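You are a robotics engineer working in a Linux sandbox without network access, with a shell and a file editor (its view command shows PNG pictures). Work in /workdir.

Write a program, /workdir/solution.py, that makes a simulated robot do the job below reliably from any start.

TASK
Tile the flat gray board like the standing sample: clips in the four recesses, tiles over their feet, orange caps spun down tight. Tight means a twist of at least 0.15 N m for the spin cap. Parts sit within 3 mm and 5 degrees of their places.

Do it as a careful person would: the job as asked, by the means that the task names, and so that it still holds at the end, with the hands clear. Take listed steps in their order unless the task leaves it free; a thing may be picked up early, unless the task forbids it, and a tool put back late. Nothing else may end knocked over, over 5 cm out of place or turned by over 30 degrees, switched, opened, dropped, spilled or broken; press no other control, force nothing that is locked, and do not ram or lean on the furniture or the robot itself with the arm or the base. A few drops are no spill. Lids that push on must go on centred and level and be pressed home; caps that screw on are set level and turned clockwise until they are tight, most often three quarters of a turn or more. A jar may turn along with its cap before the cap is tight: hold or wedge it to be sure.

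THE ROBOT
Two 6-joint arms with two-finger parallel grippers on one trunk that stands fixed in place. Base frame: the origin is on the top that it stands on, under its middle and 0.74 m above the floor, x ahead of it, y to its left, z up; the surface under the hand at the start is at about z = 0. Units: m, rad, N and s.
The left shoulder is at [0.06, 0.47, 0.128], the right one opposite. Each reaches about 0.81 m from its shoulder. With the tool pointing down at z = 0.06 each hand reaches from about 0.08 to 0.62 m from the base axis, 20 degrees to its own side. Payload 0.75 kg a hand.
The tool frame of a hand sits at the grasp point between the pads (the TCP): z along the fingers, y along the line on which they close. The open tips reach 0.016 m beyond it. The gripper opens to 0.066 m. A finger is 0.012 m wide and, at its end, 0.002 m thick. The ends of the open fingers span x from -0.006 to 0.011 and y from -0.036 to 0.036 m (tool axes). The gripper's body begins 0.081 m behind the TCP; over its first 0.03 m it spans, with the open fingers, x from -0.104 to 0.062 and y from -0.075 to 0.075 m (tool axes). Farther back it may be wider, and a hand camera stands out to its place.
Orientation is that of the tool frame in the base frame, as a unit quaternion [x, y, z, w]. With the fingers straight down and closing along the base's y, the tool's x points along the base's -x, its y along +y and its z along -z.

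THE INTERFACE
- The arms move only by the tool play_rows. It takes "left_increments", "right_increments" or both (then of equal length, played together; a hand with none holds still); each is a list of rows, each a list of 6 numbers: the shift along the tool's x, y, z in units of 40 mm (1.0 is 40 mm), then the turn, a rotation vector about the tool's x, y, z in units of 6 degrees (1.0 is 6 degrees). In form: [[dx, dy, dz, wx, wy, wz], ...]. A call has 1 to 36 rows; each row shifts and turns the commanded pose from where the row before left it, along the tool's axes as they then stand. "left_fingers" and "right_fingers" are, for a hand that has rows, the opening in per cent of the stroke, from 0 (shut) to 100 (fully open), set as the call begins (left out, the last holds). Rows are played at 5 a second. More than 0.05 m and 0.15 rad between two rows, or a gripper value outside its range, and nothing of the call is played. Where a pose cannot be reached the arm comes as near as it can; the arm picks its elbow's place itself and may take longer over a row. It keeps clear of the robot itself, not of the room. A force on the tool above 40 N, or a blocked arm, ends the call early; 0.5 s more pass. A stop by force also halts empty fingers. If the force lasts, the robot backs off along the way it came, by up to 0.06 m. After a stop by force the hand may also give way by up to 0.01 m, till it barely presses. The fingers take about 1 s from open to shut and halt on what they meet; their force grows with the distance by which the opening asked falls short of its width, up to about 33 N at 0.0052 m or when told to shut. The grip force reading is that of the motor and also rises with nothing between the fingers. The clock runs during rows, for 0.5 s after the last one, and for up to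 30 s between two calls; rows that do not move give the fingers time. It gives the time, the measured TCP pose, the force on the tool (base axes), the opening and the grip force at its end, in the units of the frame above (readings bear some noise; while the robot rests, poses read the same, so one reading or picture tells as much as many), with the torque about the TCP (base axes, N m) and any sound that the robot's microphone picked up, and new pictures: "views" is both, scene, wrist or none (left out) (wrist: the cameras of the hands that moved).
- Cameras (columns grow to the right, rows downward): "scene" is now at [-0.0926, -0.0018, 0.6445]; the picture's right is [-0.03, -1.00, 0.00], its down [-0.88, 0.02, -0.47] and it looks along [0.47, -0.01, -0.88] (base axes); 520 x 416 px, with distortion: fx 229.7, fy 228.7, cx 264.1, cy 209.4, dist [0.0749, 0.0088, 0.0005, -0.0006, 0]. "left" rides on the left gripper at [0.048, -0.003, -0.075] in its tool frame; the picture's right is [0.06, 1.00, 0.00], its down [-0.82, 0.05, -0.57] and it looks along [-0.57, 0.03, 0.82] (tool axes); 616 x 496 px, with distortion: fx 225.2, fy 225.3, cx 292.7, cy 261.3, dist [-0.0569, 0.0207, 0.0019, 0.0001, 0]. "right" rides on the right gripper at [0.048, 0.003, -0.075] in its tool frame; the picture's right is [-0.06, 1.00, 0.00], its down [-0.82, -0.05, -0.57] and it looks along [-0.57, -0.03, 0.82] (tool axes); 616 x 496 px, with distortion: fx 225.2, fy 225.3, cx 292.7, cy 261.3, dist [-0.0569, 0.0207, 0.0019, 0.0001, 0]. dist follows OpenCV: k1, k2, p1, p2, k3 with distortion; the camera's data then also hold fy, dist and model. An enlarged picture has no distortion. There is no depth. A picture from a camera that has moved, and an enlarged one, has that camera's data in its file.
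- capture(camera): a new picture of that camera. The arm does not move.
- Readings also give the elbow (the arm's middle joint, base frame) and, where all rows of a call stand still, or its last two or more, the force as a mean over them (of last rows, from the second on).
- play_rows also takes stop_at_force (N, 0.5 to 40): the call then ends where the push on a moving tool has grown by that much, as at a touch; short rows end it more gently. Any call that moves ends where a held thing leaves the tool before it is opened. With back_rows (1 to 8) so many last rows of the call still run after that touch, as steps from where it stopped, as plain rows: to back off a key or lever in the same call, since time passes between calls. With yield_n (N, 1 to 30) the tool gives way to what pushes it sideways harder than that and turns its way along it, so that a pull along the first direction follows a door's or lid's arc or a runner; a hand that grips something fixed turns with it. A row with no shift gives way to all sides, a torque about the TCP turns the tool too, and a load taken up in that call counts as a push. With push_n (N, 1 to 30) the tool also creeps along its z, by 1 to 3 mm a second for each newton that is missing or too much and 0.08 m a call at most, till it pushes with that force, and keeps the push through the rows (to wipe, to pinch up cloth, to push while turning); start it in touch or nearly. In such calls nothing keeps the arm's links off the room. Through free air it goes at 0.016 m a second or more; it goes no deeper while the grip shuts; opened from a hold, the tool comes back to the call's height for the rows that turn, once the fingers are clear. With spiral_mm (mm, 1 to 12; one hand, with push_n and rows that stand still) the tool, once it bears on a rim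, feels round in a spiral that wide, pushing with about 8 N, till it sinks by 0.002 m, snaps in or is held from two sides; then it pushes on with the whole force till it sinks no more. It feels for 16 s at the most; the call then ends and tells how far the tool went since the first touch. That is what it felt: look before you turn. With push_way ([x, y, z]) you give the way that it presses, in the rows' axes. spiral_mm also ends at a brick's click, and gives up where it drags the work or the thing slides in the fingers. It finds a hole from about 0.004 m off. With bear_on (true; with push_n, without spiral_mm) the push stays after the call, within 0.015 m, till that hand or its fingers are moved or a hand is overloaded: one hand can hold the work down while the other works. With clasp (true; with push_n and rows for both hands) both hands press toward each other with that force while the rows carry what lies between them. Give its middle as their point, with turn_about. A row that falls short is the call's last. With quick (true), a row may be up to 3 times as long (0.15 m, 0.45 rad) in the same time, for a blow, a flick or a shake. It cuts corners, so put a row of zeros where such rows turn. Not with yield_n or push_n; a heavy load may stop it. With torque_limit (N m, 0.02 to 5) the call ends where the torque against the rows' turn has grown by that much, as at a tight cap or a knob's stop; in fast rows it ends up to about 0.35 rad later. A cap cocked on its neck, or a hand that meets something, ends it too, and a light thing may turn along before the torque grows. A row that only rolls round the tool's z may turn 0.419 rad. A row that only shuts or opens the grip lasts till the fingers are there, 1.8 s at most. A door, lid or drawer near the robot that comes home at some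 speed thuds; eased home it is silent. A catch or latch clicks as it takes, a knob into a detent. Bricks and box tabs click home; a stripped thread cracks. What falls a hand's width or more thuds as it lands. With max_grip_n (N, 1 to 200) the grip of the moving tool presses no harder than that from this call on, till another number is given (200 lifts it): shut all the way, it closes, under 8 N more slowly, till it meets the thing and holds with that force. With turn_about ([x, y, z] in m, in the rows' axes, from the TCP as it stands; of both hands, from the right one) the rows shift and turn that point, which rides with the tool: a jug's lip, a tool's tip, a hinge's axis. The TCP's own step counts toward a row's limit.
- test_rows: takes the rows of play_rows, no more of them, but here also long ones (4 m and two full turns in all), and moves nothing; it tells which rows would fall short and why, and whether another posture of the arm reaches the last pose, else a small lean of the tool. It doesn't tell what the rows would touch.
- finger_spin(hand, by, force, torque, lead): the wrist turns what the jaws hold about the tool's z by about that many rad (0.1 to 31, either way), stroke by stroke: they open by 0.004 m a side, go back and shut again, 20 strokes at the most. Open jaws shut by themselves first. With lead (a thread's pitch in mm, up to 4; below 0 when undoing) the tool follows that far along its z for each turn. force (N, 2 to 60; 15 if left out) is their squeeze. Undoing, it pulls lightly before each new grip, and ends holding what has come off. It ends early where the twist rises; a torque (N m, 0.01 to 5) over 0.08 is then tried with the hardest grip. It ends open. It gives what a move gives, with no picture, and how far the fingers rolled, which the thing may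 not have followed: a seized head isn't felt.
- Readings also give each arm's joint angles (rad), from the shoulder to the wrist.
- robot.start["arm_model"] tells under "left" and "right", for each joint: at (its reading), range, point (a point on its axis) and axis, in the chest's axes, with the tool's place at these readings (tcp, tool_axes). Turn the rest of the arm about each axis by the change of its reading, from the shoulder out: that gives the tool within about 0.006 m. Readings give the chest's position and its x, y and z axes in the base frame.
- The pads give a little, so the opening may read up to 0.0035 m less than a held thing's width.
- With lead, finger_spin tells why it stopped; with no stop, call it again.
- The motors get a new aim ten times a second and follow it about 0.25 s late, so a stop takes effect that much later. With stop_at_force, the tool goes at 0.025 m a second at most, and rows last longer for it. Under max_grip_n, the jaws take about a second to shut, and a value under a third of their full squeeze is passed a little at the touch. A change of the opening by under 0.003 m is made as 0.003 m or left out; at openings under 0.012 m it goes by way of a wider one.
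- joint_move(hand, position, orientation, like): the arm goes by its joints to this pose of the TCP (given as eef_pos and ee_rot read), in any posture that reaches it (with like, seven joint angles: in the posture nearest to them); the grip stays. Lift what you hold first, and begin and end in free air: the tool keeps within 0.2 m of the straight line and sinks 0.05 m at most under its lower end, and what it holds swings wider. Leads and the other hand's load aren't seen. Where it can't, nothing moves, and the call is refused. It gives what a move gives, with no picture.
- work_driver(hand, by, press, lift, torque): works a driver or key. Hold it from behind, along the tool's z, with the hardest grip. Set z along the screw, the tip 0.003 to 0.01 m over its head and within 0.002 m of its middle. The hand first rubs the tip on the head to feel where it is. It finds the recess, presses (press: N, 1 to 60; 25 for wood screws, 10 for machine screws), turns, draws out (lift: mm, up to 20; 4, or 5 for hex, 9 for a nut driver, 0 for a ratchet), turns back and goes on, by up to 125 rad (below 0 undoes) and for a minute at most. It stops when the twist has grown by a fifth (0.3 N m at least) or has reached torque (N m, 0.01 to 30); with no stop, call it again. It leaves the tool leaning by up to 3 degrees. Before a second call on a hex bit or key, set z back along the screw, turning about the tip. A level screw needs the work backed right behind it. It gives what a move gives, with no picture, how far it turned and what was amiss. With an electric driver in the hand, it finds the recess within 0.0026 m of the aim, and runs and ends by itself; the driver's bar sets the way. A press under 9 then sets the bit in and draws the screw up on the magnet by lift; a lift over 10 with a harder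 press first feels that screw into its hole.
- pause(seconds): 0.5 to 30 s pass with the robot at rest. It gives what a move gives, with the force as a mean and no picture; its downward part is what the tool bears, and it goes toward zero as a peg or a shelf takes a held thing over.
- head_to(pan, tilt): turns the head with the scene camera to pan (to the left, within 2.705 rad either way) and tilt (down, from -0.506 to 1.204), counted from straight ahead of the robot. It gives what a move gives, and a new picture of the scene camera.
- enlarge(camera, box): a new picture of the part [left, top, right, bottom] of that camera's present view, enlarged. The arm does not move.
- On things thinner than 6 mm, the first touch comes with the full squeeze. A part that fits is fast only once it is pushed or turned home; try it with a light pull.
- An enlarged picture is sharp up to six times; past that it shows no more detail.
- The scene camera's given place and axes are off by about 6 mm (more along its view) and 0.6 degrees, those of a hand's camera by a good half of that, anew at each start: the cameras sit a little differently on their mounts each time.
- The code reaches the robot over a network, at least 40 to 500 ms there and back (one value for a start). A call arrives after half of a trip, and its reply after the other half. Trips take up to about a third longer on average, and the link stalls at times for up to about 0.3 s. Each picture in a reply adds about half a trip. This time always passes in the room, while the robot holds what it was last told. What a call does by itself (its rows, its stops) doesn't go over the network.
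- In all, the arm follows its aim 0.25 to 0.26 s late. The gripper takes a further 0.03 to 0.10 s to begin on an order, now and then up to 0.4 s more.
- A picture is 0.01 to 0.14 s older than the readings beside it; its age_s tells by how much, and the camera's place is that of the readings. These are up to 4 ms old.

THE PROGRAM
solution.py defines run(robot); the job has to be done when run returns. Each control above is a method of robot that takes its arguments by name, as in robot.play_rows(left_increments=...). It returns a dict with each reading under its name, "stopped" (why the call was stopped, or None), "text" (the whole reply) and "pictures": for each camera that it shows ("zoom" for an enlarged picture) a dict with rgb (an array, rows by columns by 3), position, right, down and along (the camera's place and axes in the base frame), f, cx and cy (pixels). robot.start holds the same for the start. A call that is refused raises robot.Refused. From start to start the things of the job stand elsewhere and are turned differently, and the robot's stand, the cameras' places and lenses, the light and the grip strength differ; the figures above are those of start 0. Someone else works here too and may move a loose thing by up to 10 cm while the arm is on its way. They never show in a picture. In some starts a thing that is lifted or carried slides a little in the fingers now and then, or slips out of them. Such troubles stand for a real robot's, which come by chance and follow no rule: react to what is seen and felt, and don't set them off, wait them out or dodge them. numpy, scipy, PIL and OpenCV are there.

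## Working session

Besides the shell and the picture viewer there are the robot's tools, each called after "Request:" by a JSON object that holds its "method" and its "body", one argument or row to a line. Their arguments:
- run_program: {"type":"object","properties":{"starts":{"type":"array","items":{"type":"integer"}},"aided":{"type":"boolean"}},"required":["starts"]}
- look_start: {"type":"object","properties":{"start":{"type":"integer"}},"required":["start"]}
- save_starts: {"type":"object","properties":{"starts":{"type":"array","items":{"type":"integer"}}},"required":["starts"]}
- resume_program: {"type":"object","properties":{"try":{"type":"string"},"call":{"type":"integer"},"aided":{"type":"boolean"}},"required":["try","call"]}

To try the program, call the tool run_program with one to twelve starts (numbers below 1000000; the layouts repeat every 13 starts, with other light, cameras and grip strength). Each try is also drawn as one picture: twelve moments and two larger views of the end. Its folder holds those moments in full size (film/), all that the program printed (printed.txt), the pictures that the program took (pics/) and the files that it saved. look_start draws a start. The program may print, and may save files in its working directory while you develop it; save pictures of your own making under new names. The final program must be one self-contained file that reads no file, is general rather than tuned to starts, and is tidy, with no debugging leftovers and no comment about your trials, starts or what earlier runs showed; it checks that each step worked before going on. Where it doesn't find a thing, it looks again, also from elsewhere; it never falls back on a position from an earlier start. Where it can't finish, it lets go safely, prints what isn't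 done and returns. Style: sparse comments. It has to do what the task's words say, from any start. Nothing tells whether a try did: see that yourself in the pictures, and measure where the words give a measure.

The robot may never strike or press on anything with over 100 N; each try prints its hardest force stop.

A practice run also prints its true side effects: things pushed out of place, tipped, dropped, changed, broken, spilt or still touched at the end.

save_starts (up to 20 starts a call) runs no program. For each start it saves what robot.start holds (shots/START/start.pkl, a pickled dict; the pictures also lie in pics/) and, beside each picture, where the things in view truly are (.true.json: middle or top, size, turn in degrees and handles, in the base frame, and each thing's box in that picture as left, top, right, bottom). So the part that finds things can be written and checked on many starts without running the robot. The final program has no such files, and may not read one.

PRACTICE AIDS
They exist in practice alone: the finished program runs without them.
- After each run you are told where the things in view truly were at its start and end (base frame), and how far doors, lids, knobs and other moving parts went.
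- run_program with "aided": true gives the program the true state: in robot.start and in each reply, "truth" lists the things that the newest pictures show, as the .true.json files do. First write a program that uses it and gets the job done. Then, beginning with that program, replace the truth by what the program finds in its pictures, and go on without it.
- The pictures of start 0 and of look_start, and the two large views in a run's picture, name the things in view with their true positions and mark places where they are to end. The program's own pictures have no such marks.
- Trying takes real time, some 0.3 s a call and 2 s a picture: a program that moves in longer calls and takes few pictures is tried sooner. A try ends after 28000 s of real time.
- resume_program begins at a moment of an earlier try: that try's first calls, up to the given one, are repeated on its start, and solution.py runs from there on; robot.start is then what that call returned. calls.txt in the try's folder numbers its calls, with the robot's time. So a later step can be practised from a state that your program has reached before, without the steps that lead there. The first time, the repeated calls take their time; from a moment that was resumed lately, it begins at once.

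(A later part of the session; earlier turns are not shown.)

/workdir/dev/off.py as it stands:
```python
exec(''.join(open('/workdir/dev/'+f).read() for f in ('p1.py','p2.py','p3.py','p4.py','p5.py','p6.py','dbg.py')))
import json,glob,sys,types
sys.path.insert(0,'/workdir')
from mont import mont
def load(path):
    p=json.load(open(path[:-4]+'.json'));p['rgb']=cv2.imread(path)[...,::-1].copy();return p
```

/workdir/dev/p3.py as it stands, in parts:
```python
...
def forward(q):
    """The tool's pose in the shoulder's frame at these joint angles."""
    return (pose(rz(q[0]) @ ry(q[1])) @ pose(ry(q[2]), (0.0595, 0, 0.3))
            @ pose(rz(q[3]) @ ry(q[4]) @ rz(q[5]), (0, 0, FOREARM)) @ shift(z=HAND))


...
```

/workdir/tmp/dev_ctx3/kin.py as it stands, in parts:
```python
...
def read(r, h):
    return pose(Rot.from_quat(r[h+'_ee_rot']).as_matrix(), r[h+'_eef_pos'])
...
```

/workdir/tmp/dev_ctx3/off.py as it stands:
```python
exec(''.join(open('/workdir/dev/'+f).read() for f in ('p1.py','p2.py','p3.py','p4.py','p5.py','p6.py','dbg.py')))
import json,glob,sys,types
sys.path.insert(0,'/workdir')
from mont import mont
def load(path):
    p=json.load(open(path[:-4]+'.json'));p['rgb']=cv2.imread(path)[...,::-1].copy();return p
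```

Request:
{"method": "run_program", "body": {
  "starts": [0,2,4,5,8,11,10],
  "aided": true
}}

```text
start 0: the program ran to its end; ended at 1222 s after 794 calls; force stops 0; side effects: none; picture: runs/022_start0/film.png
truly, at the start (base frame, m): red half tile middle [0.305, -0.379, 0.005], turned 169.0 degrees; yellow half tile middle [0.165, -0.045, 0.005], turned -63.0 degrees; white long tile middle [0.081, 0.187, 0.005], turned 62.0 degrees; white long tile middle [0.49, 0.388, 0.005], turned 90.0 degrees; leveling clip middle [0.465, -0.206, 0.022], turned -134.0 degrees; leveling clip middle [0.479, -0.043, 0.022], turned 137.0 degrees; leveling clip middle [0.486, -0.263, 0.022], turned 108.0 degrees; leveling clip middle [0.416, -0.099, 0.022], turned -52.0 degrees; spin cap middle [0.363, -0.253, 0.013], turned 38.0 degrees; spin cap middle [0.479, 0.1, 0.013], turned -147.0 degrees; spin cap middle [0.493, -0.143, 0.013], turned 138.0 degrees; spin cap middle [0.51, -0.335, 0.013], turned -76.0 degrees; green half tile middle [0.255, -0.215, 0.005], turned 0.0 degrees; grey long tile middle [0.325, 0.41, 0.005], turned -90.0 degrees
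truly, at the end (base frame, m): red half tile middle [0.319, 0.161, 0.021], turned 90.0 degrees; yellow half tile middle [0.319, 0.04, 0.021], turned -91.0 degrees; white long tile middle [0.382, 0.101, 0.021], turned 90.0 degrees; white long tile middle [0.257, 0.101, 0.021], turned 90.0 degrees; leveling clip middle [0.351, 0.029, 0.035], turned -90.0 degrees; leveling clip middle [0.351, 0.17, 0.035], turned 88.0 degrees; leveling clip middle [0.289, 0.03, 0.035], turned 87.0 degrees; leveling clip middle [0.289, 0.17, 0.035], turned -93.0 degrees; spin cap middle [0.289, 0.17, 0.039], turned 89.0 degrees; spin cap middle [0.351, 0.17, 0.039], turned 134.0 degrees; spin cap middle [0.289, 0.03, 0.039], turned -158.0 degrees; spin cap middle [0.351, 0.029, 0.039], turned 101.0 degrees; grey long tile middle [0.325, 0.41, 0.005], turned -90.0 degrees; green half tile middle [0.255, -0.215, 0.005], turned 0.0 degrees
c759 cap_clip a cap did not spin down tight
left 0

start 2: the program ran to its end; ended at 494 s after 353 calls; force stops 3, the hardest at 48 N; side effects: none; picture: runs/022_start2/film.png
truly, at the start (base frame, m): red half tile middle [0.195, -0.383, 0.005], turned 105.0 degrees; yellow half tile middle [0.247, -0.134, 0.005], turned 1.0 degrees; white long tile middle [0.079, 0.264, 0.005], turned -5.0 degrees; white long tile middle [0.485, 0.396, 0.005], turned -84.0 degrees; leveling clip middle [0.183, 0.132, 0.022], turned -47.0 degrees; leveling clip middle [0.351, -0.07, 0.022], turned 120.0 degrees; leveling clip middle [0.352, -0.124, 0.022], turned 101.0 degrees; leveling clip middle [0.641, -0.268, 0.022], turned -7.0 degrees; spin cap middle [0.453, 0.045, 0.013], turned 152.0 degrees; spin cap middle [0.111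, -0.111, 0.013], turned 0.0 degrees; spin cap middle [0.593, -0.132, 0.013], turned 104.0 degrees; spin cap middle [0.476, -0.276, 0.013], turned -14.0 degrees; green half tile middle [0.255, -0.215, 0.005], turned 0.0 degrees; grey long tile middle [0.325, 0.41, 0.005], turned -90.0 degrees
truly, at the end (base frame, m): red half tile middle [0.319, 0.161, 0.021], turned 90.0 degrees; yellow half tile middle [0.239, 0.095, 0.021], turned 90.0 degrees; white long tile middle [0.079, 0.264, 0.005], turned -5.0 degrees; white long tile middle [0.485, 0.396, 0.005], turned -84.0 degrees; leveling clip middle [0.351, 0.171, 0.035], turned -90.0 degrees; leveling clip middle [0.288, 0.171, 0.035], turned 90.0 degrees; leveling clip middle [0.352, 0.03, 0.035], turned 90.0 degrees; leveling clip middle [0.336, -0.001, 0.038], turned -125.0 degrees; spin cap middle [0.453, 0.045, 0.013], turned 152.0 degrees; spin cap middle [0.111, -0.111, 0.013], turned 0.0 degrees; spin cap middle [0.593, -0.132, 0.013], turned 104.0 degrees; spin cap middle [0.476, -0.276, 0.013], turned -14.0 degrees; grey long tile middle [0.325, 0.41, 0.005], turned -90.0 degrees; green half tile middle [0.255, -0.215, 0.005], turned 0.0 degrees
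c153 lay_half the right hand did not get through its move
c229 lay_half the yellow tile does not go between the stems
c264 lay_half the left hand did not get through its move
c316 lay_half the left hand did not get through its move
c342 lay_half a yellow part slipped
left 7

start 4: the program ran to its end; ended at 1290 s after 723 calls; force stops 0; side effects: none; picture: runs/022_start4/film.png
truly, at the start (base frame, m): red half tile middle [0.31, -0.385, 0.005], turned 55.0 degrees; yellow half tile middle [0.151, -0.086, 0.005], turned 20.0 degrees; white long tile middle [0.09, 0.239, 0.005], turned -39.0 degrees; white long tile middle [0.464, 0.471, 0.005], turned -93.0 degrees; leveling clip middle [0.37, -0.067, 0.022], turned -113.0 degrees; leveling clip middle [0.155, -0.186, 0.022], turned 56.0 degrees; leveling clip middle [0.276, -0.076, 0.022], turned -41.0 degrees; leveling clip middle [0.091, -0.325, 0.022], turned 124.0 degrees; spin cap middle [0.525, -0.337, 0.013], turned -38.0 degrees; spin cap middle [0.386, -0.267, 0.013], turned -156.0 degrees; spin cap middle [0.466, -0.02, 0.013], turned -52.0 degrees; spin cap middle [0.568, -0.176, 0.013], turned 45.0 degrees; green half tile middle [0.255, -0.215, 0.005], turned 0.0 degrees; grey long tile middle [0.325, 0.41, 0.005], turned -90.0 degrees
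truly, at the end (base frame, m): red half tile middle [0.32, 0.161, 0.021], turned -90.0 degrees; yellow half tile middle [0.321, 0.039, 0.021], turned 91.0 degrees; white long tile middle [0.383, 0.1, 0.021], turned -91.0 degrees; white long tile middle [0.258, 0.1, 0.021], turned 90.0 degrees; leveling clip middle [0.289, 0.17, 0.035], turned 86.0 degrees; leveling clip middle [0.351, 0.17, 0.035], turned -93.0 degrees; spin cap middle [0.351, 0.03, 0.039], turned -170.0 degrees; spin cap middle [0.289, 0.031, 0.039], turned -90.0 degrees; spin cap middle [0.351, 0.17, 0.039], turned 115.0 degrees; spin cap middle [0.289, 0.17, 0.039], turned 87.0 degrees; grey long tile middle [0.325, 0.41, 0.005], turned -90.0 degrees; green half tile middle [0.255, -0.215, 0.005], turned 0.0 degrees
c519 cap_clip a cap did not spin down tight
left 0

start 5: the program ran to its end; ended at 334 s after 175 calls; force stops 0; side effects: none; picture: runs/022_start5/film.png
truly, at the start (base frame, m): red half tile middle [0.337, -0.486, 0.005], turned 1.0 degrees; yellow half tile middle [0.16, -0.263, 0.005], turned -17.0 degrees; white long tile middle [0.108, 0.257, 0.005], turned -17.0 degrees; white long tile middle [0.528, 0.323, 0.005], turned -35.0 degrees; leveling clip middle [0.191, 0.109, 0.022], turned -177.0 degrees; leveling clip middle [0.399, -0.147, 0.022], turned -174.0 degrees; leveling clip middle [0.122, -0.058, 0.022], turned -81.0 degrees; leveling clip middle [0.331, -0.578, 0.022], turned -35.0 degrees; spin cap middle [0.356, -0.263, 0.013], turned 161.0 degrees; spin cap middle [0.531, -0.475, 0.013], turned -27.0 degrees; spin cap middle [0.513, -0.276, 0.013], turned -14.0 degrees; spin cap middle [0.555, -0.385, 0.013], turned -126.0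 degrees; grey long tile middle [0.275, 0.26, 0.005], turned -90.0 degrees; green half tile middle [0.205, -0.365, 0.005], turned 0.0 degrees
truly, at the end (base frame, m): red half tile middle [0.337, -0.486, 0.005], turned 1.0 degrees; yellow half tile middle [0.16, -0.263, 0.005], turned -17.0 degrees; white long tile middle [0.108, 0.257, 0.005], turned -17.0 degrees; white long tile middle [0.528, 0.323, 0.005], turned -35.0 degrees; leveling clip middle [0.302, -0.12, 0.035], turned -90.0 degrees; leveling clip middle [0.238, 0.02, 0.035], turned 90.0 degrees; leveling clip middle [0.077, 0.005, 0.022], turned -82.0 degrees; leveling clip middle [0.3, 0.019, 0.035], turned 90.0 degrees; spin cap middle [0.356, -0.263, 0.013], turned 161.0 degrees; spin cap middle [0.531, -0.475, 0.013], turned -27.0 degrees; spin cap middle [0.513, -0.276, 0.013], turned -14.0 degrees; spin cap middle [0.555, -0.385, 0.013], turned -126.0 degrees; green half tile middle [0.205, -0.365, 0.005], turned 0.0 degrees; grey long tile middle [0.275, 0.26, 0.005], turned -90.0 degrees
c85 seat_clip a clip part is no longer in its place
c124 seat_clip a clip part is no longer in its place
c137 seat_clip a clip part is no longer in its place
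c150 seat_clip a clip part is no longer in its place
c163 seat_clip a clip part is no longer in its place
left 9

start 8: the program ran to its end; ended at 460 s after 323 calls; force stops 0; side effects: none; picture: runs/022_start8/film.png
truly, at the start (base frame, m): red half tile middle [0.412, -0.433, 0.005], turned 163.0 degrees; yellow half tile middle [0.137, -0.089, 0.005], turned 31.0 degrees; white long tile middle [0.225, 0.411, 0.005], turned 93.0 degrees; white long tile middle [0.49, 0.394, 0.005], turned -32.0 degrees; leveling clip middle [0.496, -0.208, 0.022], turned 130.0 degrees; leveling clip middle [0.376, -0.269, 0.022], turned 55.0 degrees; leveling clip middle [0.555, -0.304, 0.022], turned -20.0 degrees; leveling clip middle [0.268, -0.292, 0.022], turned -171.0 degrees; spin cap middle [0.436, -0.146, 0.013], turned 150.0 degrees; spin cap middle [0.459, 0.019, 0.013], turned -1.0 degrees; spin cap middle [0.255, -0.075, 0.013], turned 124.0 degrees; spin cap middle [0.528, -0.112, 0.013], turned -137.0 degrees; green half tile middle [0.255, -0.215, 0.005], turned 0.0 degrees; grey long tile middle [0.325, 0.41, 0.005], turned -90.0 degrees
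truly, at the end (base frame, m): red half tile middle [0.32, 0.16, 0.021], turned 89.0 degrees; yellow half tile middle [0.32, 0.039, 0.021], turned 90.0 degrees; white long tile middle [0.225, 0.411, 0.005], turned 93.0 degrees; white long tile middle [0.381, 0.099, 0.021], turned -90.0 degrees; leveling clip middle [0.35, 0.17, 0.035], turned -90.0 degrees; leveling clip middle [0.288, 0.17, 0.035], turned 90.0 degrees; leveling clip middle [0.288, 0.03, 0.035], turned 90.0 degrees; leveling clip middle [0.351, 0.029, 0.035], turned -90.0 degrees; spin cap middle [0.436, -0.146, 0.013], turned 150.0 degrees; spin cap middle [0.459, 0.019, 0.013], turned -1.0 degrees; spin cap middle [0.31, -0.143, 0.013], turned 123.0 degrees; spin cap middle [0.528, -0.112, 0.013], turned -137.0 degrees; grey long tile middle [0.325, 0.41, 0.005], turned -90.0 degrees; green half tile middle [0.255, -0.215, 0.005], turned 0.0 degrees
c300 lay_long the left hand did not get through its move
c305 lay_long the left hand did not get through its move
c312 lay_long the left hand did not get through its move
c319 lay_long the left hand did not get through its move
left 5

start 11: the program ran to its end; ended at 969 s after 637 calls; force stops 0; side effects: none; picture: runs/022_start11/film.png
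truly, at the start (base frame, m): red half tile middle [0.174, -0.62, 0.005], turned 171.0 degrees; yellow half tile middle [0.326, -0.278, 0.005], turned 3.0 degrees; white long tile middle [0.13, 0.2, 0.005], turned -32.0 degrees; white long tile middle [0.465, 0.225, 0.005], turned -106.0 degrees; leveling clip middle [0.54, -0.452, 0.022], turned -129.0 degrees; leveling clip middle [0.408, -0.593, 0.022], turned 38.0 degrees; leveling clip middle [0.078, -0.308, 0.022], turned 114.0 degrees; leveling clip middle [0.055, -0.244, 0.022], turned 77.0 degrees; spin cap middle [0.461, -0.208, 0.013], turned 175.0 degrees; spin cap middle [0.432, -0.508, 0.013], turned 49.0 degrees; spin cap middle [0.499, -0.339, 0.013], turned 138.0 degrees; spin cap middle [0.361, -0.522, 0.013], turned 147.0 degrees; green half tile middle [0.255, -0.415, 0.005], turned 0.0 degrees; grey long tile middle [0.325, 0.21, 0.005], turned -90.0 degrees
truly, at the end (base frame, m): red half tile middle [0.319, -0.041, 0.021], turned 89.0 degrees; yellow half tile middle [0.321, -0.161, 0.021], turned -92.0 degrees; white long tile middle [0.381, -0.101, 0.021], turned 90.0 degrees; white long tile middle [0.258, -0.099, 0.021], turned -89.0 degrees; leveling clip middle [0.351, -0.17, 0.035], turned -92.0 degrees; leveling clip middle [0.289, -0.03, 0.035], turned 87.0 degrees; leveling clip middle [0.351, -0.03, 0.035], turned 88.0 degrees; spin cap middle [0.289, -0.03, 0.039], turned 15.0 degrees; spin cap middle [0.29, -0.17, 0.039], turned 99.0 degrees; spin cap middle [0.351, -0.17, 0.039], turned -174.0 degrees; spin cap middle [0.351, -0.03, 0.039], turned -158.0 degrees; green half tile middle [0.255, -0.415, 0.005], turned 0.0 degrees; grey long tile middle [0.325, 0.21, 0.005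], turned -90.0 degrees
left 0

start 10: the program ran to its end; ended at 1014 s after 683 calls; force stops 0; side effects: none; picture: runs/022_start10/film.png
truly, at the start (base frame, m): red half tile middle [0.254, -0.539, 0.005], turned 152.0 degrees; yellow half tile middle [0.156, -0.249, 0.005], turned -42.0 degrees; white long tile middle [0.151, 0.18, 0.005], turned -179.0 degrees; white long tile middle [0.511, 0.231, 0.005], turned -176.0 degrees; leveling clip middle [0.465, -0.056, 0.022], turned -141.0 degrees; leveling clip middle [0.52, -0.422, 0.022], turned -23.0 degrees; leveling clip middle [0.378, -0.509, 0.022], turned 113.0 degrees; leveling clip middle [0.372, -0.44, 0.022], turned 164.0 degrees; spin cap middle [0.443, -0.347, 0.013], turned 0.0 degrees; spin cap middle [0.513, -0.619, 0.013], turned 49.0 degrees; spin cap middle [0.416, -0.263, 0.013], turned -141.0 degrees; spin cap middle [0.522, -0.327, 0.013], turned 174.0 degrees; green half tile middle [0.255, -0.415, 0.005], turned 0.0 degrees; grey long tile middle [0.325, 0.21, 0.005], turned -90.0 degrees
truly, at the end (base frame, m): red half tile middle [0.319, -0.038, 0.021], turned 90.0 degrees; yellow half tile middle [0.32, -0.16, 0.021], turned -92.0 degrees; white long tile middle [0.381, -0.1, 0.021], turned -90.0 degrees; white long tile middle [0.256, -0.1, 0.021], turned 90.0 degrees; leveling clip middle [0.289, -0.171, 0.035], turned -90.0 degrees; leveling clip middle [0.351, -0.17, 0.035], turned -92.0 degrees; leveling clip middle [0.289, -0.03, 0.035], turned -93.0 degrees; leveling clip middle [0.351, -0.031, 0.035], turned -90.0 degrees; spin cap middle [0.351, -0.031, 0.039], turned 24.0 degrees; spin cap middle [0.289, -0.171, 0.039], turned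 131.0 degrees; spin cap middle [0.289, -0.03, 0.039], turned 174.0 degrees; spin cap middle [0.351, -0.17, 0.039], turned -136.0 degrees; green half tile middle [0.255, -0.415, 0.005], turned 0.0 degrees; grey long tile middle [0.325, 0.21, 0.005], turned -90.0 degrees
c45 seat_clip a clip part is no longer in its place
c84 seat_clip the right hand did not get through its move
c419 cap_clip a cap part got away from the fingers
left 0
```

```bash
cd /workdir; cat > lg.sh <<'E'
#!/bin/sh
# lg.sh run pattern before after
grep -E -B$3 -A$4 -m${5:-1} "$2" runs/$1/log.txt | sed 's/  */ /g; s/\[ /[/g; s/\(seen [0-9.]*\) \[.*/\1/; s/\["\(left\|right\) joints allow[^"]*",//' | cut -c1-${W:-170}
E
chmod +x lg.sh; W=230 ./lg.sh 022_start2 "TROUBLE" 22 3; W=230 ./lg.sh 022_start2 "yellow tile does not" 32 0
```

```text
 STEP seat_clip [-0.031, -0.07]
 fetch clip [322.23 -368.71 -0. ] right direct [-31.3 -70. 13.6] lean -14 y 0 cost 3.2
#16 sight clip False [1.21 1.4 -2.9 -0.05 -0.25 -1.31] share 1.00 n 79 colour 0.98 seen 1.00
#17 sight clip False [0.1 0.42 0.16 0.96 -0.37 0.53] share 0.98 n 87 colour 0.96 seen 1.00
 grasp r c116 t 204.2 [321.44 -368.13 20.21] [0.53 -0.63 -0.5 -0.28 -0.26 -0.06] F [3.8 1. 1.6] w 40.0 
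#18 sight clip True [0.04 0.08 0.3 1.79 0. -0.14] share 1.00 n 51 colour 0.97 seen 0.88
#19 sight clip True [0.03 -0.08 -0.18 -0.73 -0.04 0.05] share 1.00 n 51 colour 0.94 seen 0.88
 aligned r c123 t 214.5 [-31.24 -70.38 19.4 ] [0.06 -0.38 -0.7 1.13 -0.28 -0.01] F [2.2 3.3 1.1] w 1.2 
 sunk r c127 t 217.7 [-30.94 -69.42 12.96] [0.36 0.58 -0.64 0.41 -0.24 0.07] F [1.3 1.8 4.4] w 1.2 
#20 sight clip False [-0.11 0.51 0.12 -1.2 -0.21 0.3 ] share 1.00 n 67 colour 0.94 seen 1.00
 TRUTH clip [-31. -70. 35.] yaw 0 tilt 0 [0.013, 0.056] {} est [-31.19 -70.51 13.72] 0.3
CHECKPOINT 130 220.6 cpu 20
 STEP lay_half ['red', 0.061]
 fetch red [-125.14 -482.79 0. ] right direct [-0.17 60.5 16. ] lean 22 y 34 cost 8.0
#21 sight red False [0.89 -1.25 -0.12 -0.43 -0.23 -0.33] share 0.87 n 103 colour 0.52 seen 1.00
#22 sight red False [-0.44 0.13 0.59 0.37 -0.29 0.23] share 0.93 n 110 colour 0.60 seen 1.00
 grasp r c137 t 228.1 [-132.85 -451.75 5.79] [0.13 -0.91 0.61 -0.2 -0.26 -0.15] F [-0.7 -0.7 -0.9] w 66.0 
#23 sight red True [0.13 0.79 -0.69 0.5 0.05 -0.18] share 1.00 n 80 colour 0.63 seen 0.62
#24 sight red True [1.84 -2.01 5.7 -10.87 -0.02 2.28] share 0.68 n 52 colour 0.61 seen 0.50
 aligned r c150 t 247.2 [-5.38 48.83 70.77] [-5.21 -11.67 10.27 1.12 -0.8 0.97] F [3.9 7. -0.7] w 58.0 
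 sunk r c151 t 248.7 [-10.91 37.99 49.72] [-10.75 -22.51 -0.28 0.1 -0.55 2.1 ] F [4. 6.8 -1.1] w 58.0 
 !! c153 play_rows stopped in row 10 (right hand): the force on the tool passed its limit at 48 N (the readings are from after the stop); the commanded pose is now the measured one  'stops so far: 1, the hardest at 48 N', 'stopped
 TROUBLE the right hand did not get through its move
CHECKPOINT 153 252.8 cpu 20
#25 sight red True [-4.36 -2.37 2.79 3.33 -0.15 -5.2 ] share 0.88 n 63 colour 0.67 seen 0.49
 sunk r c163 t 265.1 [-159.36 -139.95 0.97] [0.64 0.05 0.97 0.93 -0.44 -0.32] F [0.9 3.4 6.4] w 58.0 
#26 sight red False [-0.95 -0.59 -1.68 1.18 -0.11 -0.12] share 1.00 n 118 colour 0.79 seen 1.00
#27 sight red False [-0.45 -0.38 0.33 -0.67 0.09 -0.03] share 0.97 n 115 colour 0.81 seen 1.00
 grasp l c174 t 286.5 [-175.16 -108.95 2.74] [0.24 -0.15 0.45 -0.36 0.03 -0.17] F [0.5 -1.4 -0.4] w 66.0 
#28 sight red True [-0.32 0.22 0.06 0. -0.17 -0.32] share 0.97 n 102 colour 0.78 seen 0.98
#29 sight red True [0.18 -0.38 0.74 -0.61 0.06 0.11] share 0.92 n 96 colour 0.79 seen 0.98
 aligned l c182 t 298.5 [0.38 60.89 59.51] [0.54 0.39 -0.99 0.31 -0. -0.08] F [-0.7 0.1 -1.1] w 57.2 
 sunk l c184 t 300.4 [-1.27 60.66 49.21] [-1.1 0.16 -0.79 0.17 0.11 -0.23] F [1.4 -0.3 -0.7] w 57.2 
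 aligned l c186 t 302.4 [-0.89 60.62 24.48] [-0.72 0.12 -1.52 0.07 0.05 -0.17] F [2. -1.7 -1.5] w 57.2 
#30 sight red True [0.07 0.26 -0.46 0.4 0.08 0.23] share 0.92 n 79 colour 0.78 seen 0.85
#31 lengthwise [-0. -0.12 0. 0. 0. -0. ] y 60.75 share 0.77 n 37
 TRUTH red [-1. 61. 29.] yaw 0 tilt 0 [0.024, 0.035] {} est [-0.82 60.75 24.02] 0.1
 aligned l c188 t 302.4 [-0.82 60.75 24.02] [-0.66 0.25 -0.98 0.47 0.12 0.06] F [2. -1.7 -1.5] w 57.2 
 sunk l c189 t 303.8 [-0.87 60.71 16.39] [-0.7 0.21 0.39 -0.05 0.13 -0.07] F [-0.7 -0.9 2.8] w 57.2 
#32 sight red False [0.27 -0.3 0.42 0.21 -0.1 -0.1 ] share 0.92 n 91 colour 0.78 seen 0.88
#33 lengthwise [0. 0.16 0. 0. 0. -0. ] y 60.57 share 0.90 n 43
 TRUTH red [-1. 61. 21.] yaw 0 tilt 0 [0.016, 0.026] {} est [-0.6 60.57 16. ] -0.2
CHECKPOINT 193 306.4 cpu 22
 STEP lay_half ['yellow', -0.061]
 fetch yellow [-73.8 -234.3 0. ] right direct [-0.12 -60.5 16. ] lean -7 y -18 cost 3.2
#34 sight yellow False [-0.14 -0.43 0.13 0.02 -0.16 -0.03] share 1.00 n 102 colour 0.60 seen 0.75
#35 sight yellow False [0.23 1.08 0.06 -0.38 -0.07 0.06] share 1.00 n 95 colour 0.50 seen 0.50
 grasp r c201 t 320.4 [-57.33 -234.61 2.21] [-0.85 -0.68 -1.32 0.51 -0.34 0.09] F [0.8 0.5 0.3] w 66.0 
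#36 sight yellow True [-0.02 -0.36 -0.42 0.25 0.11 -0.51] share 1.00 n 80 colour 0.55 seen 0.49
#37 sight yellow True [0.33 -1.35 1.09 3.3 0.11 -0.59] share 0.86 n 71 colour 0.46 seen 0.49
 aligned r c214 t 334.3 [0.92 -61.36 60.63] [1.04 -0.86 0.13 0.84 0.48 0.24] F [3.6 4.6 2.2] w 57.2 
 sunk r c215 t 335.4 [-3.06 -58.64 59.79] [-2.94 1.86 9.79 0.71 0.18 -0.5 ] F [0.3 -1.7 5.5] w 57.2 
 aligned r c220 t 339.5 [0.46 -61.59 58.29] [0.59 -1.09 -2.21 -0.02 -0.77 0.08] F [-1.9 -3.4 0.1] w 57.2 
 sunk r c221 t 340.6 [1.96 -58.44 55.91] [2.08 2.06 5.91 0.93 -0.52 0.19] F [-2.1 -3.8 7.1] w 57.6 
 aligned r c225 t 343.8 [0.61 -61.63 58.07] [-0.17 -1.13 -2.43 -0.69 0.6 0.03] F [-2.1 -3.4 -1.5] w 57.2 
 sunk r c226 t 344.8 [1.81 -60.14 55.13] [1.03 0.36 5.13 0.15 0.01 0.2 ] F [2.6 4.7 5.8] w 57.2 
 aligned r c228 t 346.5 [-1.35 -61.54 58.97] [-0.33 -1.04 -1.53 -0.42 0.52 -0.15] F [-2.8 -4.5 -1.2] w 57.2 
 sunk r c229 t 347.5 [-0.91 -58.24 54.65] [0.12 2.26 4.65 0.45 0.1 -0.15] F [1.9 2.4 6.6] w 57.2 
 TROUBLE the yellow tile does not go between the stems
```

View /workdir/runs/022_start2/film.png

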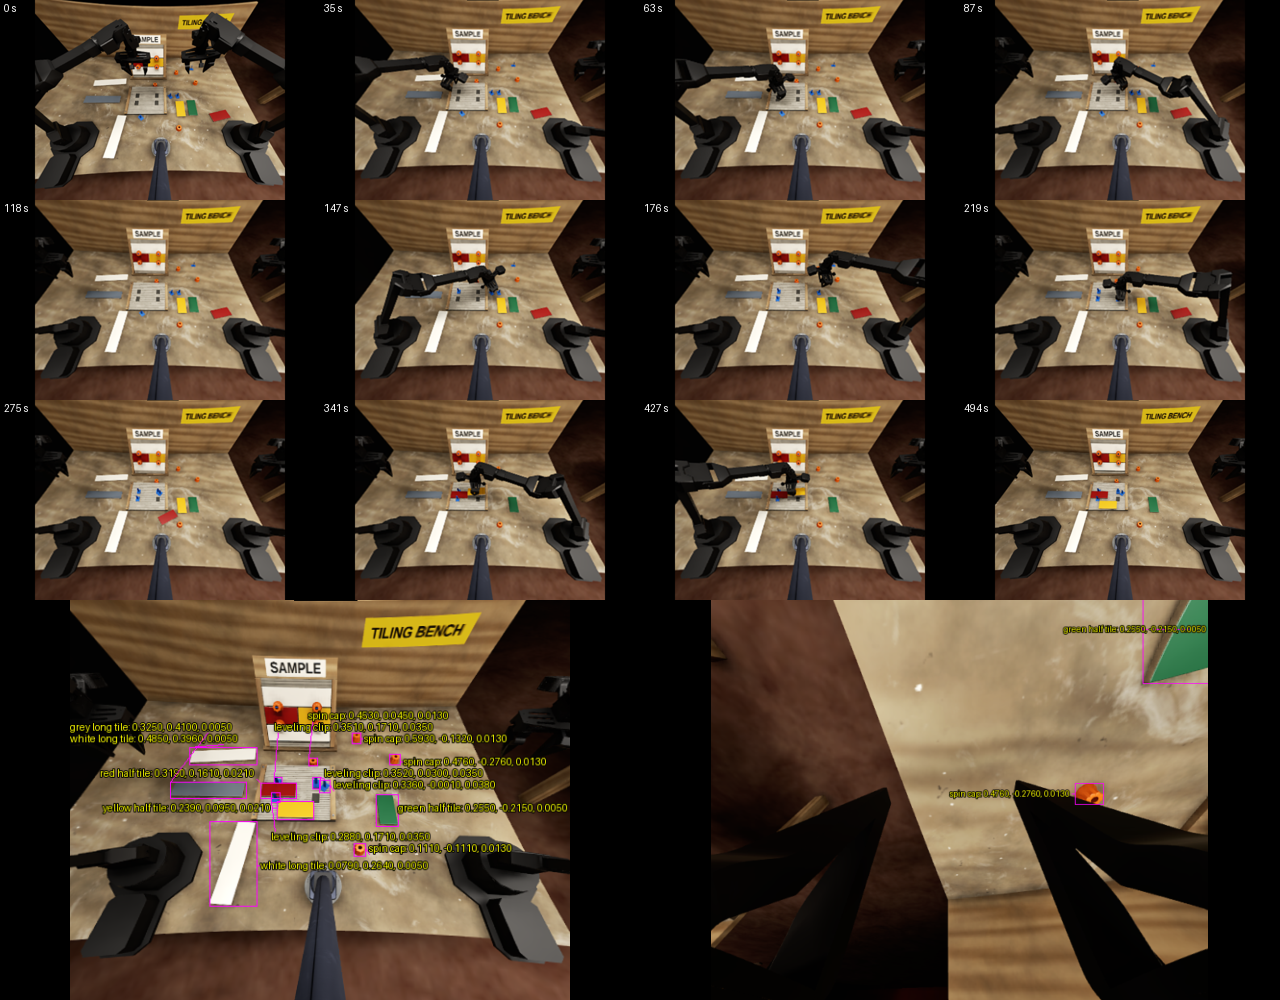

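```bash
cd /workdir && ./lg.sh 022_start5 "TROUBLE" 3 1 3; echo; W=260 ./lg.sh 022_start8 "TROUBLE" 3 0 2; echo;  W=260 ./lg.sh 022_start10 "TROUBLE" 5 1 3; echo; ./lg.sh 022_start0 "TROUBLE" 9 9; echo; ./lg.sh 022_start4 "TROUBLE" 9 9
```

```text
 STEP seat_clip [0.031, -0.07]
 fetch clip [-147.44 -8.04 0. ] right direct [31.3 -70. 13.6] lean 22 y 0 cost 4.4
#11 sight clip False [0. 0. 0. 0. 0. 0.] share 0.00 n 0 colour 0.00 seen 1.00
 TROUBLE a clip part is no longer in its place
CHECKPOINT 85 190.4 cpu 19
--
 STEP seat_clip [-0.031, -0.07]
 fetch clip [-192.53 55.09 0. ] right drag [-170.88 42.59 0. ] lean 32 y 0 cost 5.6
#17 sight clip False [0.59 -0. -0.01 -0. 0. -0.06] share 1.00 n 12 colour 0.67 seen 0.03
 TROUBLE a clip part is no longer in its place
CHECKPOINT 124 251.2 cpu 22
--
 STEP seat_clip [-0.031, -0.07]
 fetch clip [-192.53 55.09 0. ] right drag [-170.88 42.59 0. ] lean 32 y 0 cost 5.6
#18 sight clip False [0.17 0.57 0. -0. 0. 0.12] share 1.00 n 13 colour 0.83 seen 0.08
 TROUBLE a clip part is no longer in its place
CHECKPOINT 137 274.2 cpu 24

 fetch white [-95.52 310.45 0. ] left direct [-72.45 0. 16. ] lean 0 y 0 cost 1.9
#59 sight white False [-0.74 1.73 1.53 -0.31 -0.01 -0.04] share 1.00 n 161 colour 0.75 seen 0.50
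 !! c300 play_rows None ["left hand out of reach, approached as far as the arm can: row 4 (row 4: the arm would meet the robot's body; short by 0.005 m and 0.0 rad)", "left joints allow a turn about the tool's z of: [0.524, -2.967]"]
 TROUBLE the left hand did not get through its move
--
 fetch white [-96.36 312.14 1.54] left direct [-72.45 0. 16. ] lean 0 y 0 cost 1.9
#60 sight white False [0.19 -0.08 -0.3 -0.29 0.04 0.06] share 1.00 n 163 colour 0.77 seen 0.50
 !! c305 play_rows None ["left hand out of reach, approached as far as the arm can: row 4 (row 4: the arm would meet the robot's body; short by 0.003 m and 0.0 rad)", "left joints allow a turn about the tool's z of: [1.92, 0.0]"]
 TROUBLE the left hand did not get through its move

CHECKPOINT 41 106.7 cpu 18
 STEP seat_clip [0.031, 0.07]
 fetch clip [52.83 -341.04 -0. ] right direct [31.3 70. 13.6] lean 0 y 0 cost 0.0
#1 sight clip False [1.34 2.03 -1.08 -0.2 -0.23 -1.49] share 1.00 n 70 colour 0.99 seen 1.00
#2 sight clip False [0. 0. 0. 0. 0. 0.] share 0.00 n 0 colour 0.00 seen 1.00
 TROUBLE a clip part is no longer in its place
CHECKPOINT 45 112.5 cpu 18
--
#8 sight clip False [0.85 1.97 -1.08 -0.3 -0.35 -0.25] share 1.00 n 70 colour 0.99 seen 1.00
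#9 sight clip False [-0.31 0.02 -0.28 -0.13 -0.08 0.2 ] share 1.00 n 75 colour 0.99 seen 1.00
 grasp r c79 t 150.9 [200.25 -321.41 21.56] [1.01 -0.05 0.92 0.14 -0.12 -0.08] F [0.8 0.1 1.5] w 40.5 
#10 sight clip True [-0.14 -0.04 0.36 0.62 -0. -0.14] share 1.00 n 43 colour 0.98 seen 0.66
 !! c84 play_rows stopped in row 4 (right hand): the held thing left the tool; the commanded pose is now the measured one  'stopped in row 4 (right hand): the held thing left the tool; the commanded pose is now the measured one']
 TROUBLE the right hand did not get through its move
CHECKPOINT 84 160.9 cpu 20
--
 STEP cap_clip [-0.031, -0.07]
 fetch cap [192.99 -518.82 0. ] right direct [-31.52 -70.6 38. ] lean 0 y 2 cost 0.0
#78 sight cap False [-0.81 1.05 -0.87 0.13 -0.44 2.05] share 1.00 n 61 colour 0.84 seen 1.00
#79 sight cap False [0.26 0.06 -0.54 -0.05 -0.3 0. ] share 1.00 n 61 colour 0.88 seen 1.00
 grasp r c418 t 599.0 [189.24 -514.76 -0.56] [-0.62 1.29 -9.12 0.38 0.92 0.54] F [4.8 -2.2 -2.2] w 50.2 
 TROUBLE a cap part got away from the fingers
CHECKPOINT 419 600.5 cpu 32

 twist -2.353 lead 25.6 [0.02, -0.1, 0.05] [-0.5 0.3 -0.3]
 twist -2.324 lead 26.8 [-0.07, 0.03, 0.09] [-1.8 1.3 0. ]
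 twist -2.280 lead 11.1 [0.03, -0.09, 0.01] [0.5 -1. 0.1]
 twist -2.238 lead 12.9 [-0.05, 0.0, -0.05] [0.3 -0.7 0. ]
 twist -2.204 lead 20.8 [0.03, -0.1, 0.07] [0. -1. -0.3]
 twist -2.179 lead 30.0 [-0.14, 0.07, 0.17] [0.2 -0.3 -0.3]
#125 sight cap False [-0. 0.19 -0.14 -0.21 0.19 0. ] share 1.00 n 29 colour 0.83 seen 0.31
 TRUTH cap [-31. 70. 39.] yaw 2 tilt 0 [0.026, 0.052] {} est [-31.46 69.51 27.22] 60.2
 ALL r(-1,61)0 y(0,-60)-1 w(62,1)0 w(-62,1)0 c(31,-71)0 c(31,70)-2 c(-31,-70)-3 c(-31,70)-3
 TROUBLE a cap did not spin down tight
CHECKPOINT 759 1179.1 cpu 45
CHECKPOINT 770 1186.5 cpu 48
 STEP cap_clip [-0.031, 0.07]
#126 sight cap False [-0.04 0.01 -0.09 -0.05 0.18 -0. ] share 0.97 n 29 colour 0.81 seen 0.32
 TRUTH cap [-31. 70. 39.] yaw 2 tilt 0 [0.026, 0.052] {} est [-31.49 69.48 27.13] 60.2
 ready l c776 t 1200.6 [-31.92 71.03 40.36] [-0.4 0.47 -0.77 0.33 -0.31 -0.14] F [1.5 -1.9 0.6] w 40.2 
 !! c778 play_rows stopped in row 3 (left hand): the torque grew by the amount asked; the commanded pose is now the measured one  'stopped in row 3 (left hand): the torqu
 turned l c778 t 1203.2 [-31.39 71.21 39.94] F [-1.3 -0.3 0. ] w 26.7 stopped in row 3 (left hand): the torque grew by the amount asked; the commanded pose is now the mea
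 -2.4307245947179688 [-0.12, -0.09, -0.09]

 twist -2.253 lead 52.3 [-0.12, -0.13, 0.1] [-0.9 0.9 0.3]
 twist -2.253 lead 55.0 [-0.1, -0.16, 0.12] [-1.3 1.1 0.4]
 twist -2.253 lead 55.0 [-0.13, -0.17, 0.11] [-1.6 2.2 -0.1]
 twist -2.252 lead 53.4 [0.03, -0.18, 0.09] [-0.2 -2.2 0. ]
 twist -2.252 lead 55.0 [0.0, -0.21, 0.09] [0.1 -1.7 -1.3]
 twist -2.252 lead 55.0 [0.0, -0.19, 0.07] [0.4 -0.9 0.1]
#88 sight cap False [0.08 0.64 0.12 0.01 -0.37 0. ] share 0.97 n 31 colour 0.78 seen 0.35
 TRUTH cap [-32. -69. 39.] yaw 1 tilt 0 [0.026, 0.052] {} est [-31.75 -68.88 26.89] 89.8
 ALL r(-1,61)1 y(1,-61)2 w(63,0)0 w(-63,-1)1 c(-31,71)0 c(31,70)-3 c(-32,-69)-1
 TROUBLE a cap did not spin down tight
CHECKPOINT 519 905.4 cpu 29
CHECKPOINT 521 909.1 cpu 29
 STEP cap_clip [-0.031, -0.07]
#89 sight cap False [-0.04 -0.18 0.7 0.12 0.6 -0. ] share 0.97 n 34 colour 0.78 seen 0.36
 TRUTH cap [-32. -69. 39.] yaw 1 tilt 0 [0.026, 0.052] {} est [-31.56 -68.94 27.59] 89.8
 ready l c527 t 916.1 [-30.56 -69.52 40.55] [0.45 0.02 -1.03 -0.22 -0.23 0.28] F [0. -0.6 0.5] w 40.3 
 !! c529 play_rows stopped in row 3 (left hand): the torque grew by the amount asked; the commanded pose is now the measured one  'stopped in row 3 (left hand): the torqu
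 turned l c529 t 919.1 [-32.41 -71.5 40.51] F [-1.3 2.3 0.8] w 25.2 stopped in row 3 (left hand): the torque grew by the amount asked; the commanded pose is now the measu
 -2.2412543489787984 [-0.19, -0.17, -0.15]
```

```bash
cd /workdir && cat > tmp/mv.py <<'E'
exec(open('/workdir/dev/off.py').read())
def moves(run):
    f=open(f'/workdir/runs/{run}/moves.pkl','rb');out=[]
    while True:
        try: out.append(pickle.load(f))
        except EOFError: return out
if __name__=='__main__':
    for m in moves(sys.argv[1]):
        if int(sys.argv[2])<=m['call']<=int(sys.argv[3]):
            print(m['call'],m['hand'][0],len(m['aims']),'q',m['q'].round(2),'lead',((m['aim']-m['q'])*1e3).round(),'sag',(m['before'][2]*1e3).round(),'z %.1f aimz %.1f'%(forward(m['q'])[2,3]*1e3+128,forward(m['aim'])[2,3]*1e3+128),'F',m['F'])
E
python3 tmp/mv.py 022_start10 404 419 | sed 's/  */ /g'; python3 tmp/mv.py 022_start8 297 312 | sed 's/  */ /g'; sed -n 84p runs/022_start10/calls.txt | cut -c1-200; ./lg.sh 022_start10 "held thing left" 0 8 | cut -c1-120
```

```text
407 r 47 q [-0.32 0.51 1.26 0.06 1.39 0.26] lead [-10. -43. 48. -24. -20. 16.] sag [ -1. -13. -5. 2. 2. 20.] z 101.7 aimz 108.1 F [-1.4, 0.3, -0.1]
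409 r 4 q [-0.33 0.52 1.42 0.04 1.22 0.22] lead [-12. -31. 48. -30. -15. 16.] sag [ -8. -32. 41. -22. -17. 18.] z 49.7 aimz 50.9 F [1.1, -1.1, 1.9]
411 r 2 q [-0.33 0.56 1.46 0.04 1.15 0.22] lead [-14. -33. 50. -30. -19. 17.] sag [-10. -32. 41. -28. -17. 18.] z 24.0 aimz 26.0 F [0.7, 0.1, 1.4]
412 r 1 q [-0.33 0.56 1.45 0.04 1.16 0.21] lead [-14. -35. 38. -33. -9. 24.] sag [-12. -32. 43. -28. -17. 18.] z 23.0 aimz 29.2 F [-4.0, 2.0, 0.0]
413 r 1 q [-0.33 0.56 1.44 0.03 1.17 0.22] lead [-12. -35. 38. -33. -13. 25.] sag [-12. -32. 43. -31. -12. 22.] z 25.2 aimz 31.4 F [-4.5, 1.8, -0.2]
414 r 1 q [-0.33 0.56 1.44 0.03 1.17 0.22] lead [-12. -32. 35. -29. -9. 23.] sag [-12. -32. 43. -31. -12. 23.] z 25.7 aimz 31.7 F [-4.3, 2.0, 0.6]
415 r 1 q [-0.33 0.56 1.43 0.03 1.18 0.22] lead [-12. -34. 36. -29. -9. 20.] sag [-12. -32. 42. -31. -12. 23.] z 26.3 aimz 32.5 F [-4.5, 2.3, -0.3]
416 r 1 q [-0.33 0.56 1.43 0.03 1.18 0.22] lead [-12. -32. 37. -26. -10. 17.] sag [-12. -32. 42. -31. -12. 22.] z 26.5 aimz 31.6 F [-2.6, 1.4, 0.2]
417 r 1 q [-0.33 0.57 1.42 0.03 1.19 0.22] lead [-12. -39. 47. -22. -21. 11.] sag [-12. -32. 42. -28. -12. 19.] z 25.9 aimz 31.4 F [-4.5, 1.6, -1.0]
418 r 1 q [-0.33 0.57 1.45 0.04 1.15 0.21] lead [-15. -65. 54. -24. -21. 20.] sag [-12. -32. 42. -24. -18. 13.] z 18.2 aimz 34.2 F [4.8, -2.2, -2.2]
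419 r 2 q [-0.33 0.57 1.45 0.04 1.15 0.21] lead [-15. -63. 55. -26. -24. 19.] sag [-13. -54. 47. -24. -18. 18.] z 19.1 aimz 34.2 F [4.6, -2.0, 0.2]
298 l 18 q [-0.38 -0.51 2.51 0.03 1.15 1.14] lead [ 3. 7. -2. 10. 5. -1.] sag [ -4. -11. -2. 1. 4. 1.] z 94.5 aimz 93.8 F [2.1, -1.3, 0.5]
301 l 2 q [-0.37 -0.37 2.61 0.03 0.93 1.16] lead [ 0. -2. -1. -0. 2. 0.] sag [ 1. -4. -2. 8. 4. 1.] z 43.2 aimz 43.7 F [0.0, -0.3, 2.4]
302 l 6 q [-0.36 -0.55 2.44 0.04 1.28 1.16] lead [ -2. -10. -14. 3. 10. 1.] sag [ 1. -4. -2. 2. 4. 1.] z 120.3 aimz 126.1 F [1.1, -0.4, -1.1]
303 l 3 q [-0.36 -0.49 2.51 0.03 1.15 1.16] lead [-5. 7. -6. 6. 8. -7.] sag [ 0. -4. -7. 2. 7. 1.] z 89.8 aimz 90.4 F [0.0, -0.5, 1.9]
306 l 2 q [-0.36 -0.36 2.61 0.03 0.92 1.16] lead [-0. 0. -1. -0. 1. -0.] sag [-3. -4. -7. 4. 7. -5.] z 40.5 aimz 40.7 F [0.3, -0.7, 0.8]
307 l 6 q [-0.36 -0.54 2.44 0.04 1.28 1.15] lead [ -0. -8. -20. 2. 11. 3.] sag [-2. -4. -7. 2. 4. -2.] z 120.7 aimz 127.7 F [0.6, -0.9, -1.4]
308 l 3 q [-0.36 -0.48 2.51 0.03 1.15 1.16] lead [-5. -0. -4. 1. 5. 4.] sag [ -2. -4. -13. 2. 8. 1.] z 90.5 aimz 91.6 F [0.4, -0.2, 3.2]
310 l 4 q [-0.36 -0.36 2.62 0.03 0.91 1.17] lead [ 2. 6. -4. -2. -0. 9.] sag [ -3. -4. -11. 2. 8. 2.] z 38.4 aimz 38.2 F [1.0, 0.7, 1.6]
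84 160.9 s play_rows
 !! c84 play_rows stopped in row 4 (right hand): the held thing left the tool; the commanded pose is now the measured on
 TROUBLE the right hand did not get through its move
CHECKPOINT 84 160.9 cpu 20
 found clip [-85.86 49.11 16. ] 73
CHECKPOINT 95 169.7 cpu 21
 STEP seat_clip [-0.031, 0.07]
 fetch clip [58.86 -410.67 -0. ] right direct [-31.3 70. 13.6] lean 0 y 0 cost 0.1
#11 sight clip False [0.55 -2.83 -1.46 -0.01 0.23 0.65] share 1.00 n 71 colour 0.99 seen 1.00
#12 sight clip False [-0.12 0.45 0.29 0.24 0.19 -0.14] share 0.96 n 73 colour 0.98 seen 1.00
```

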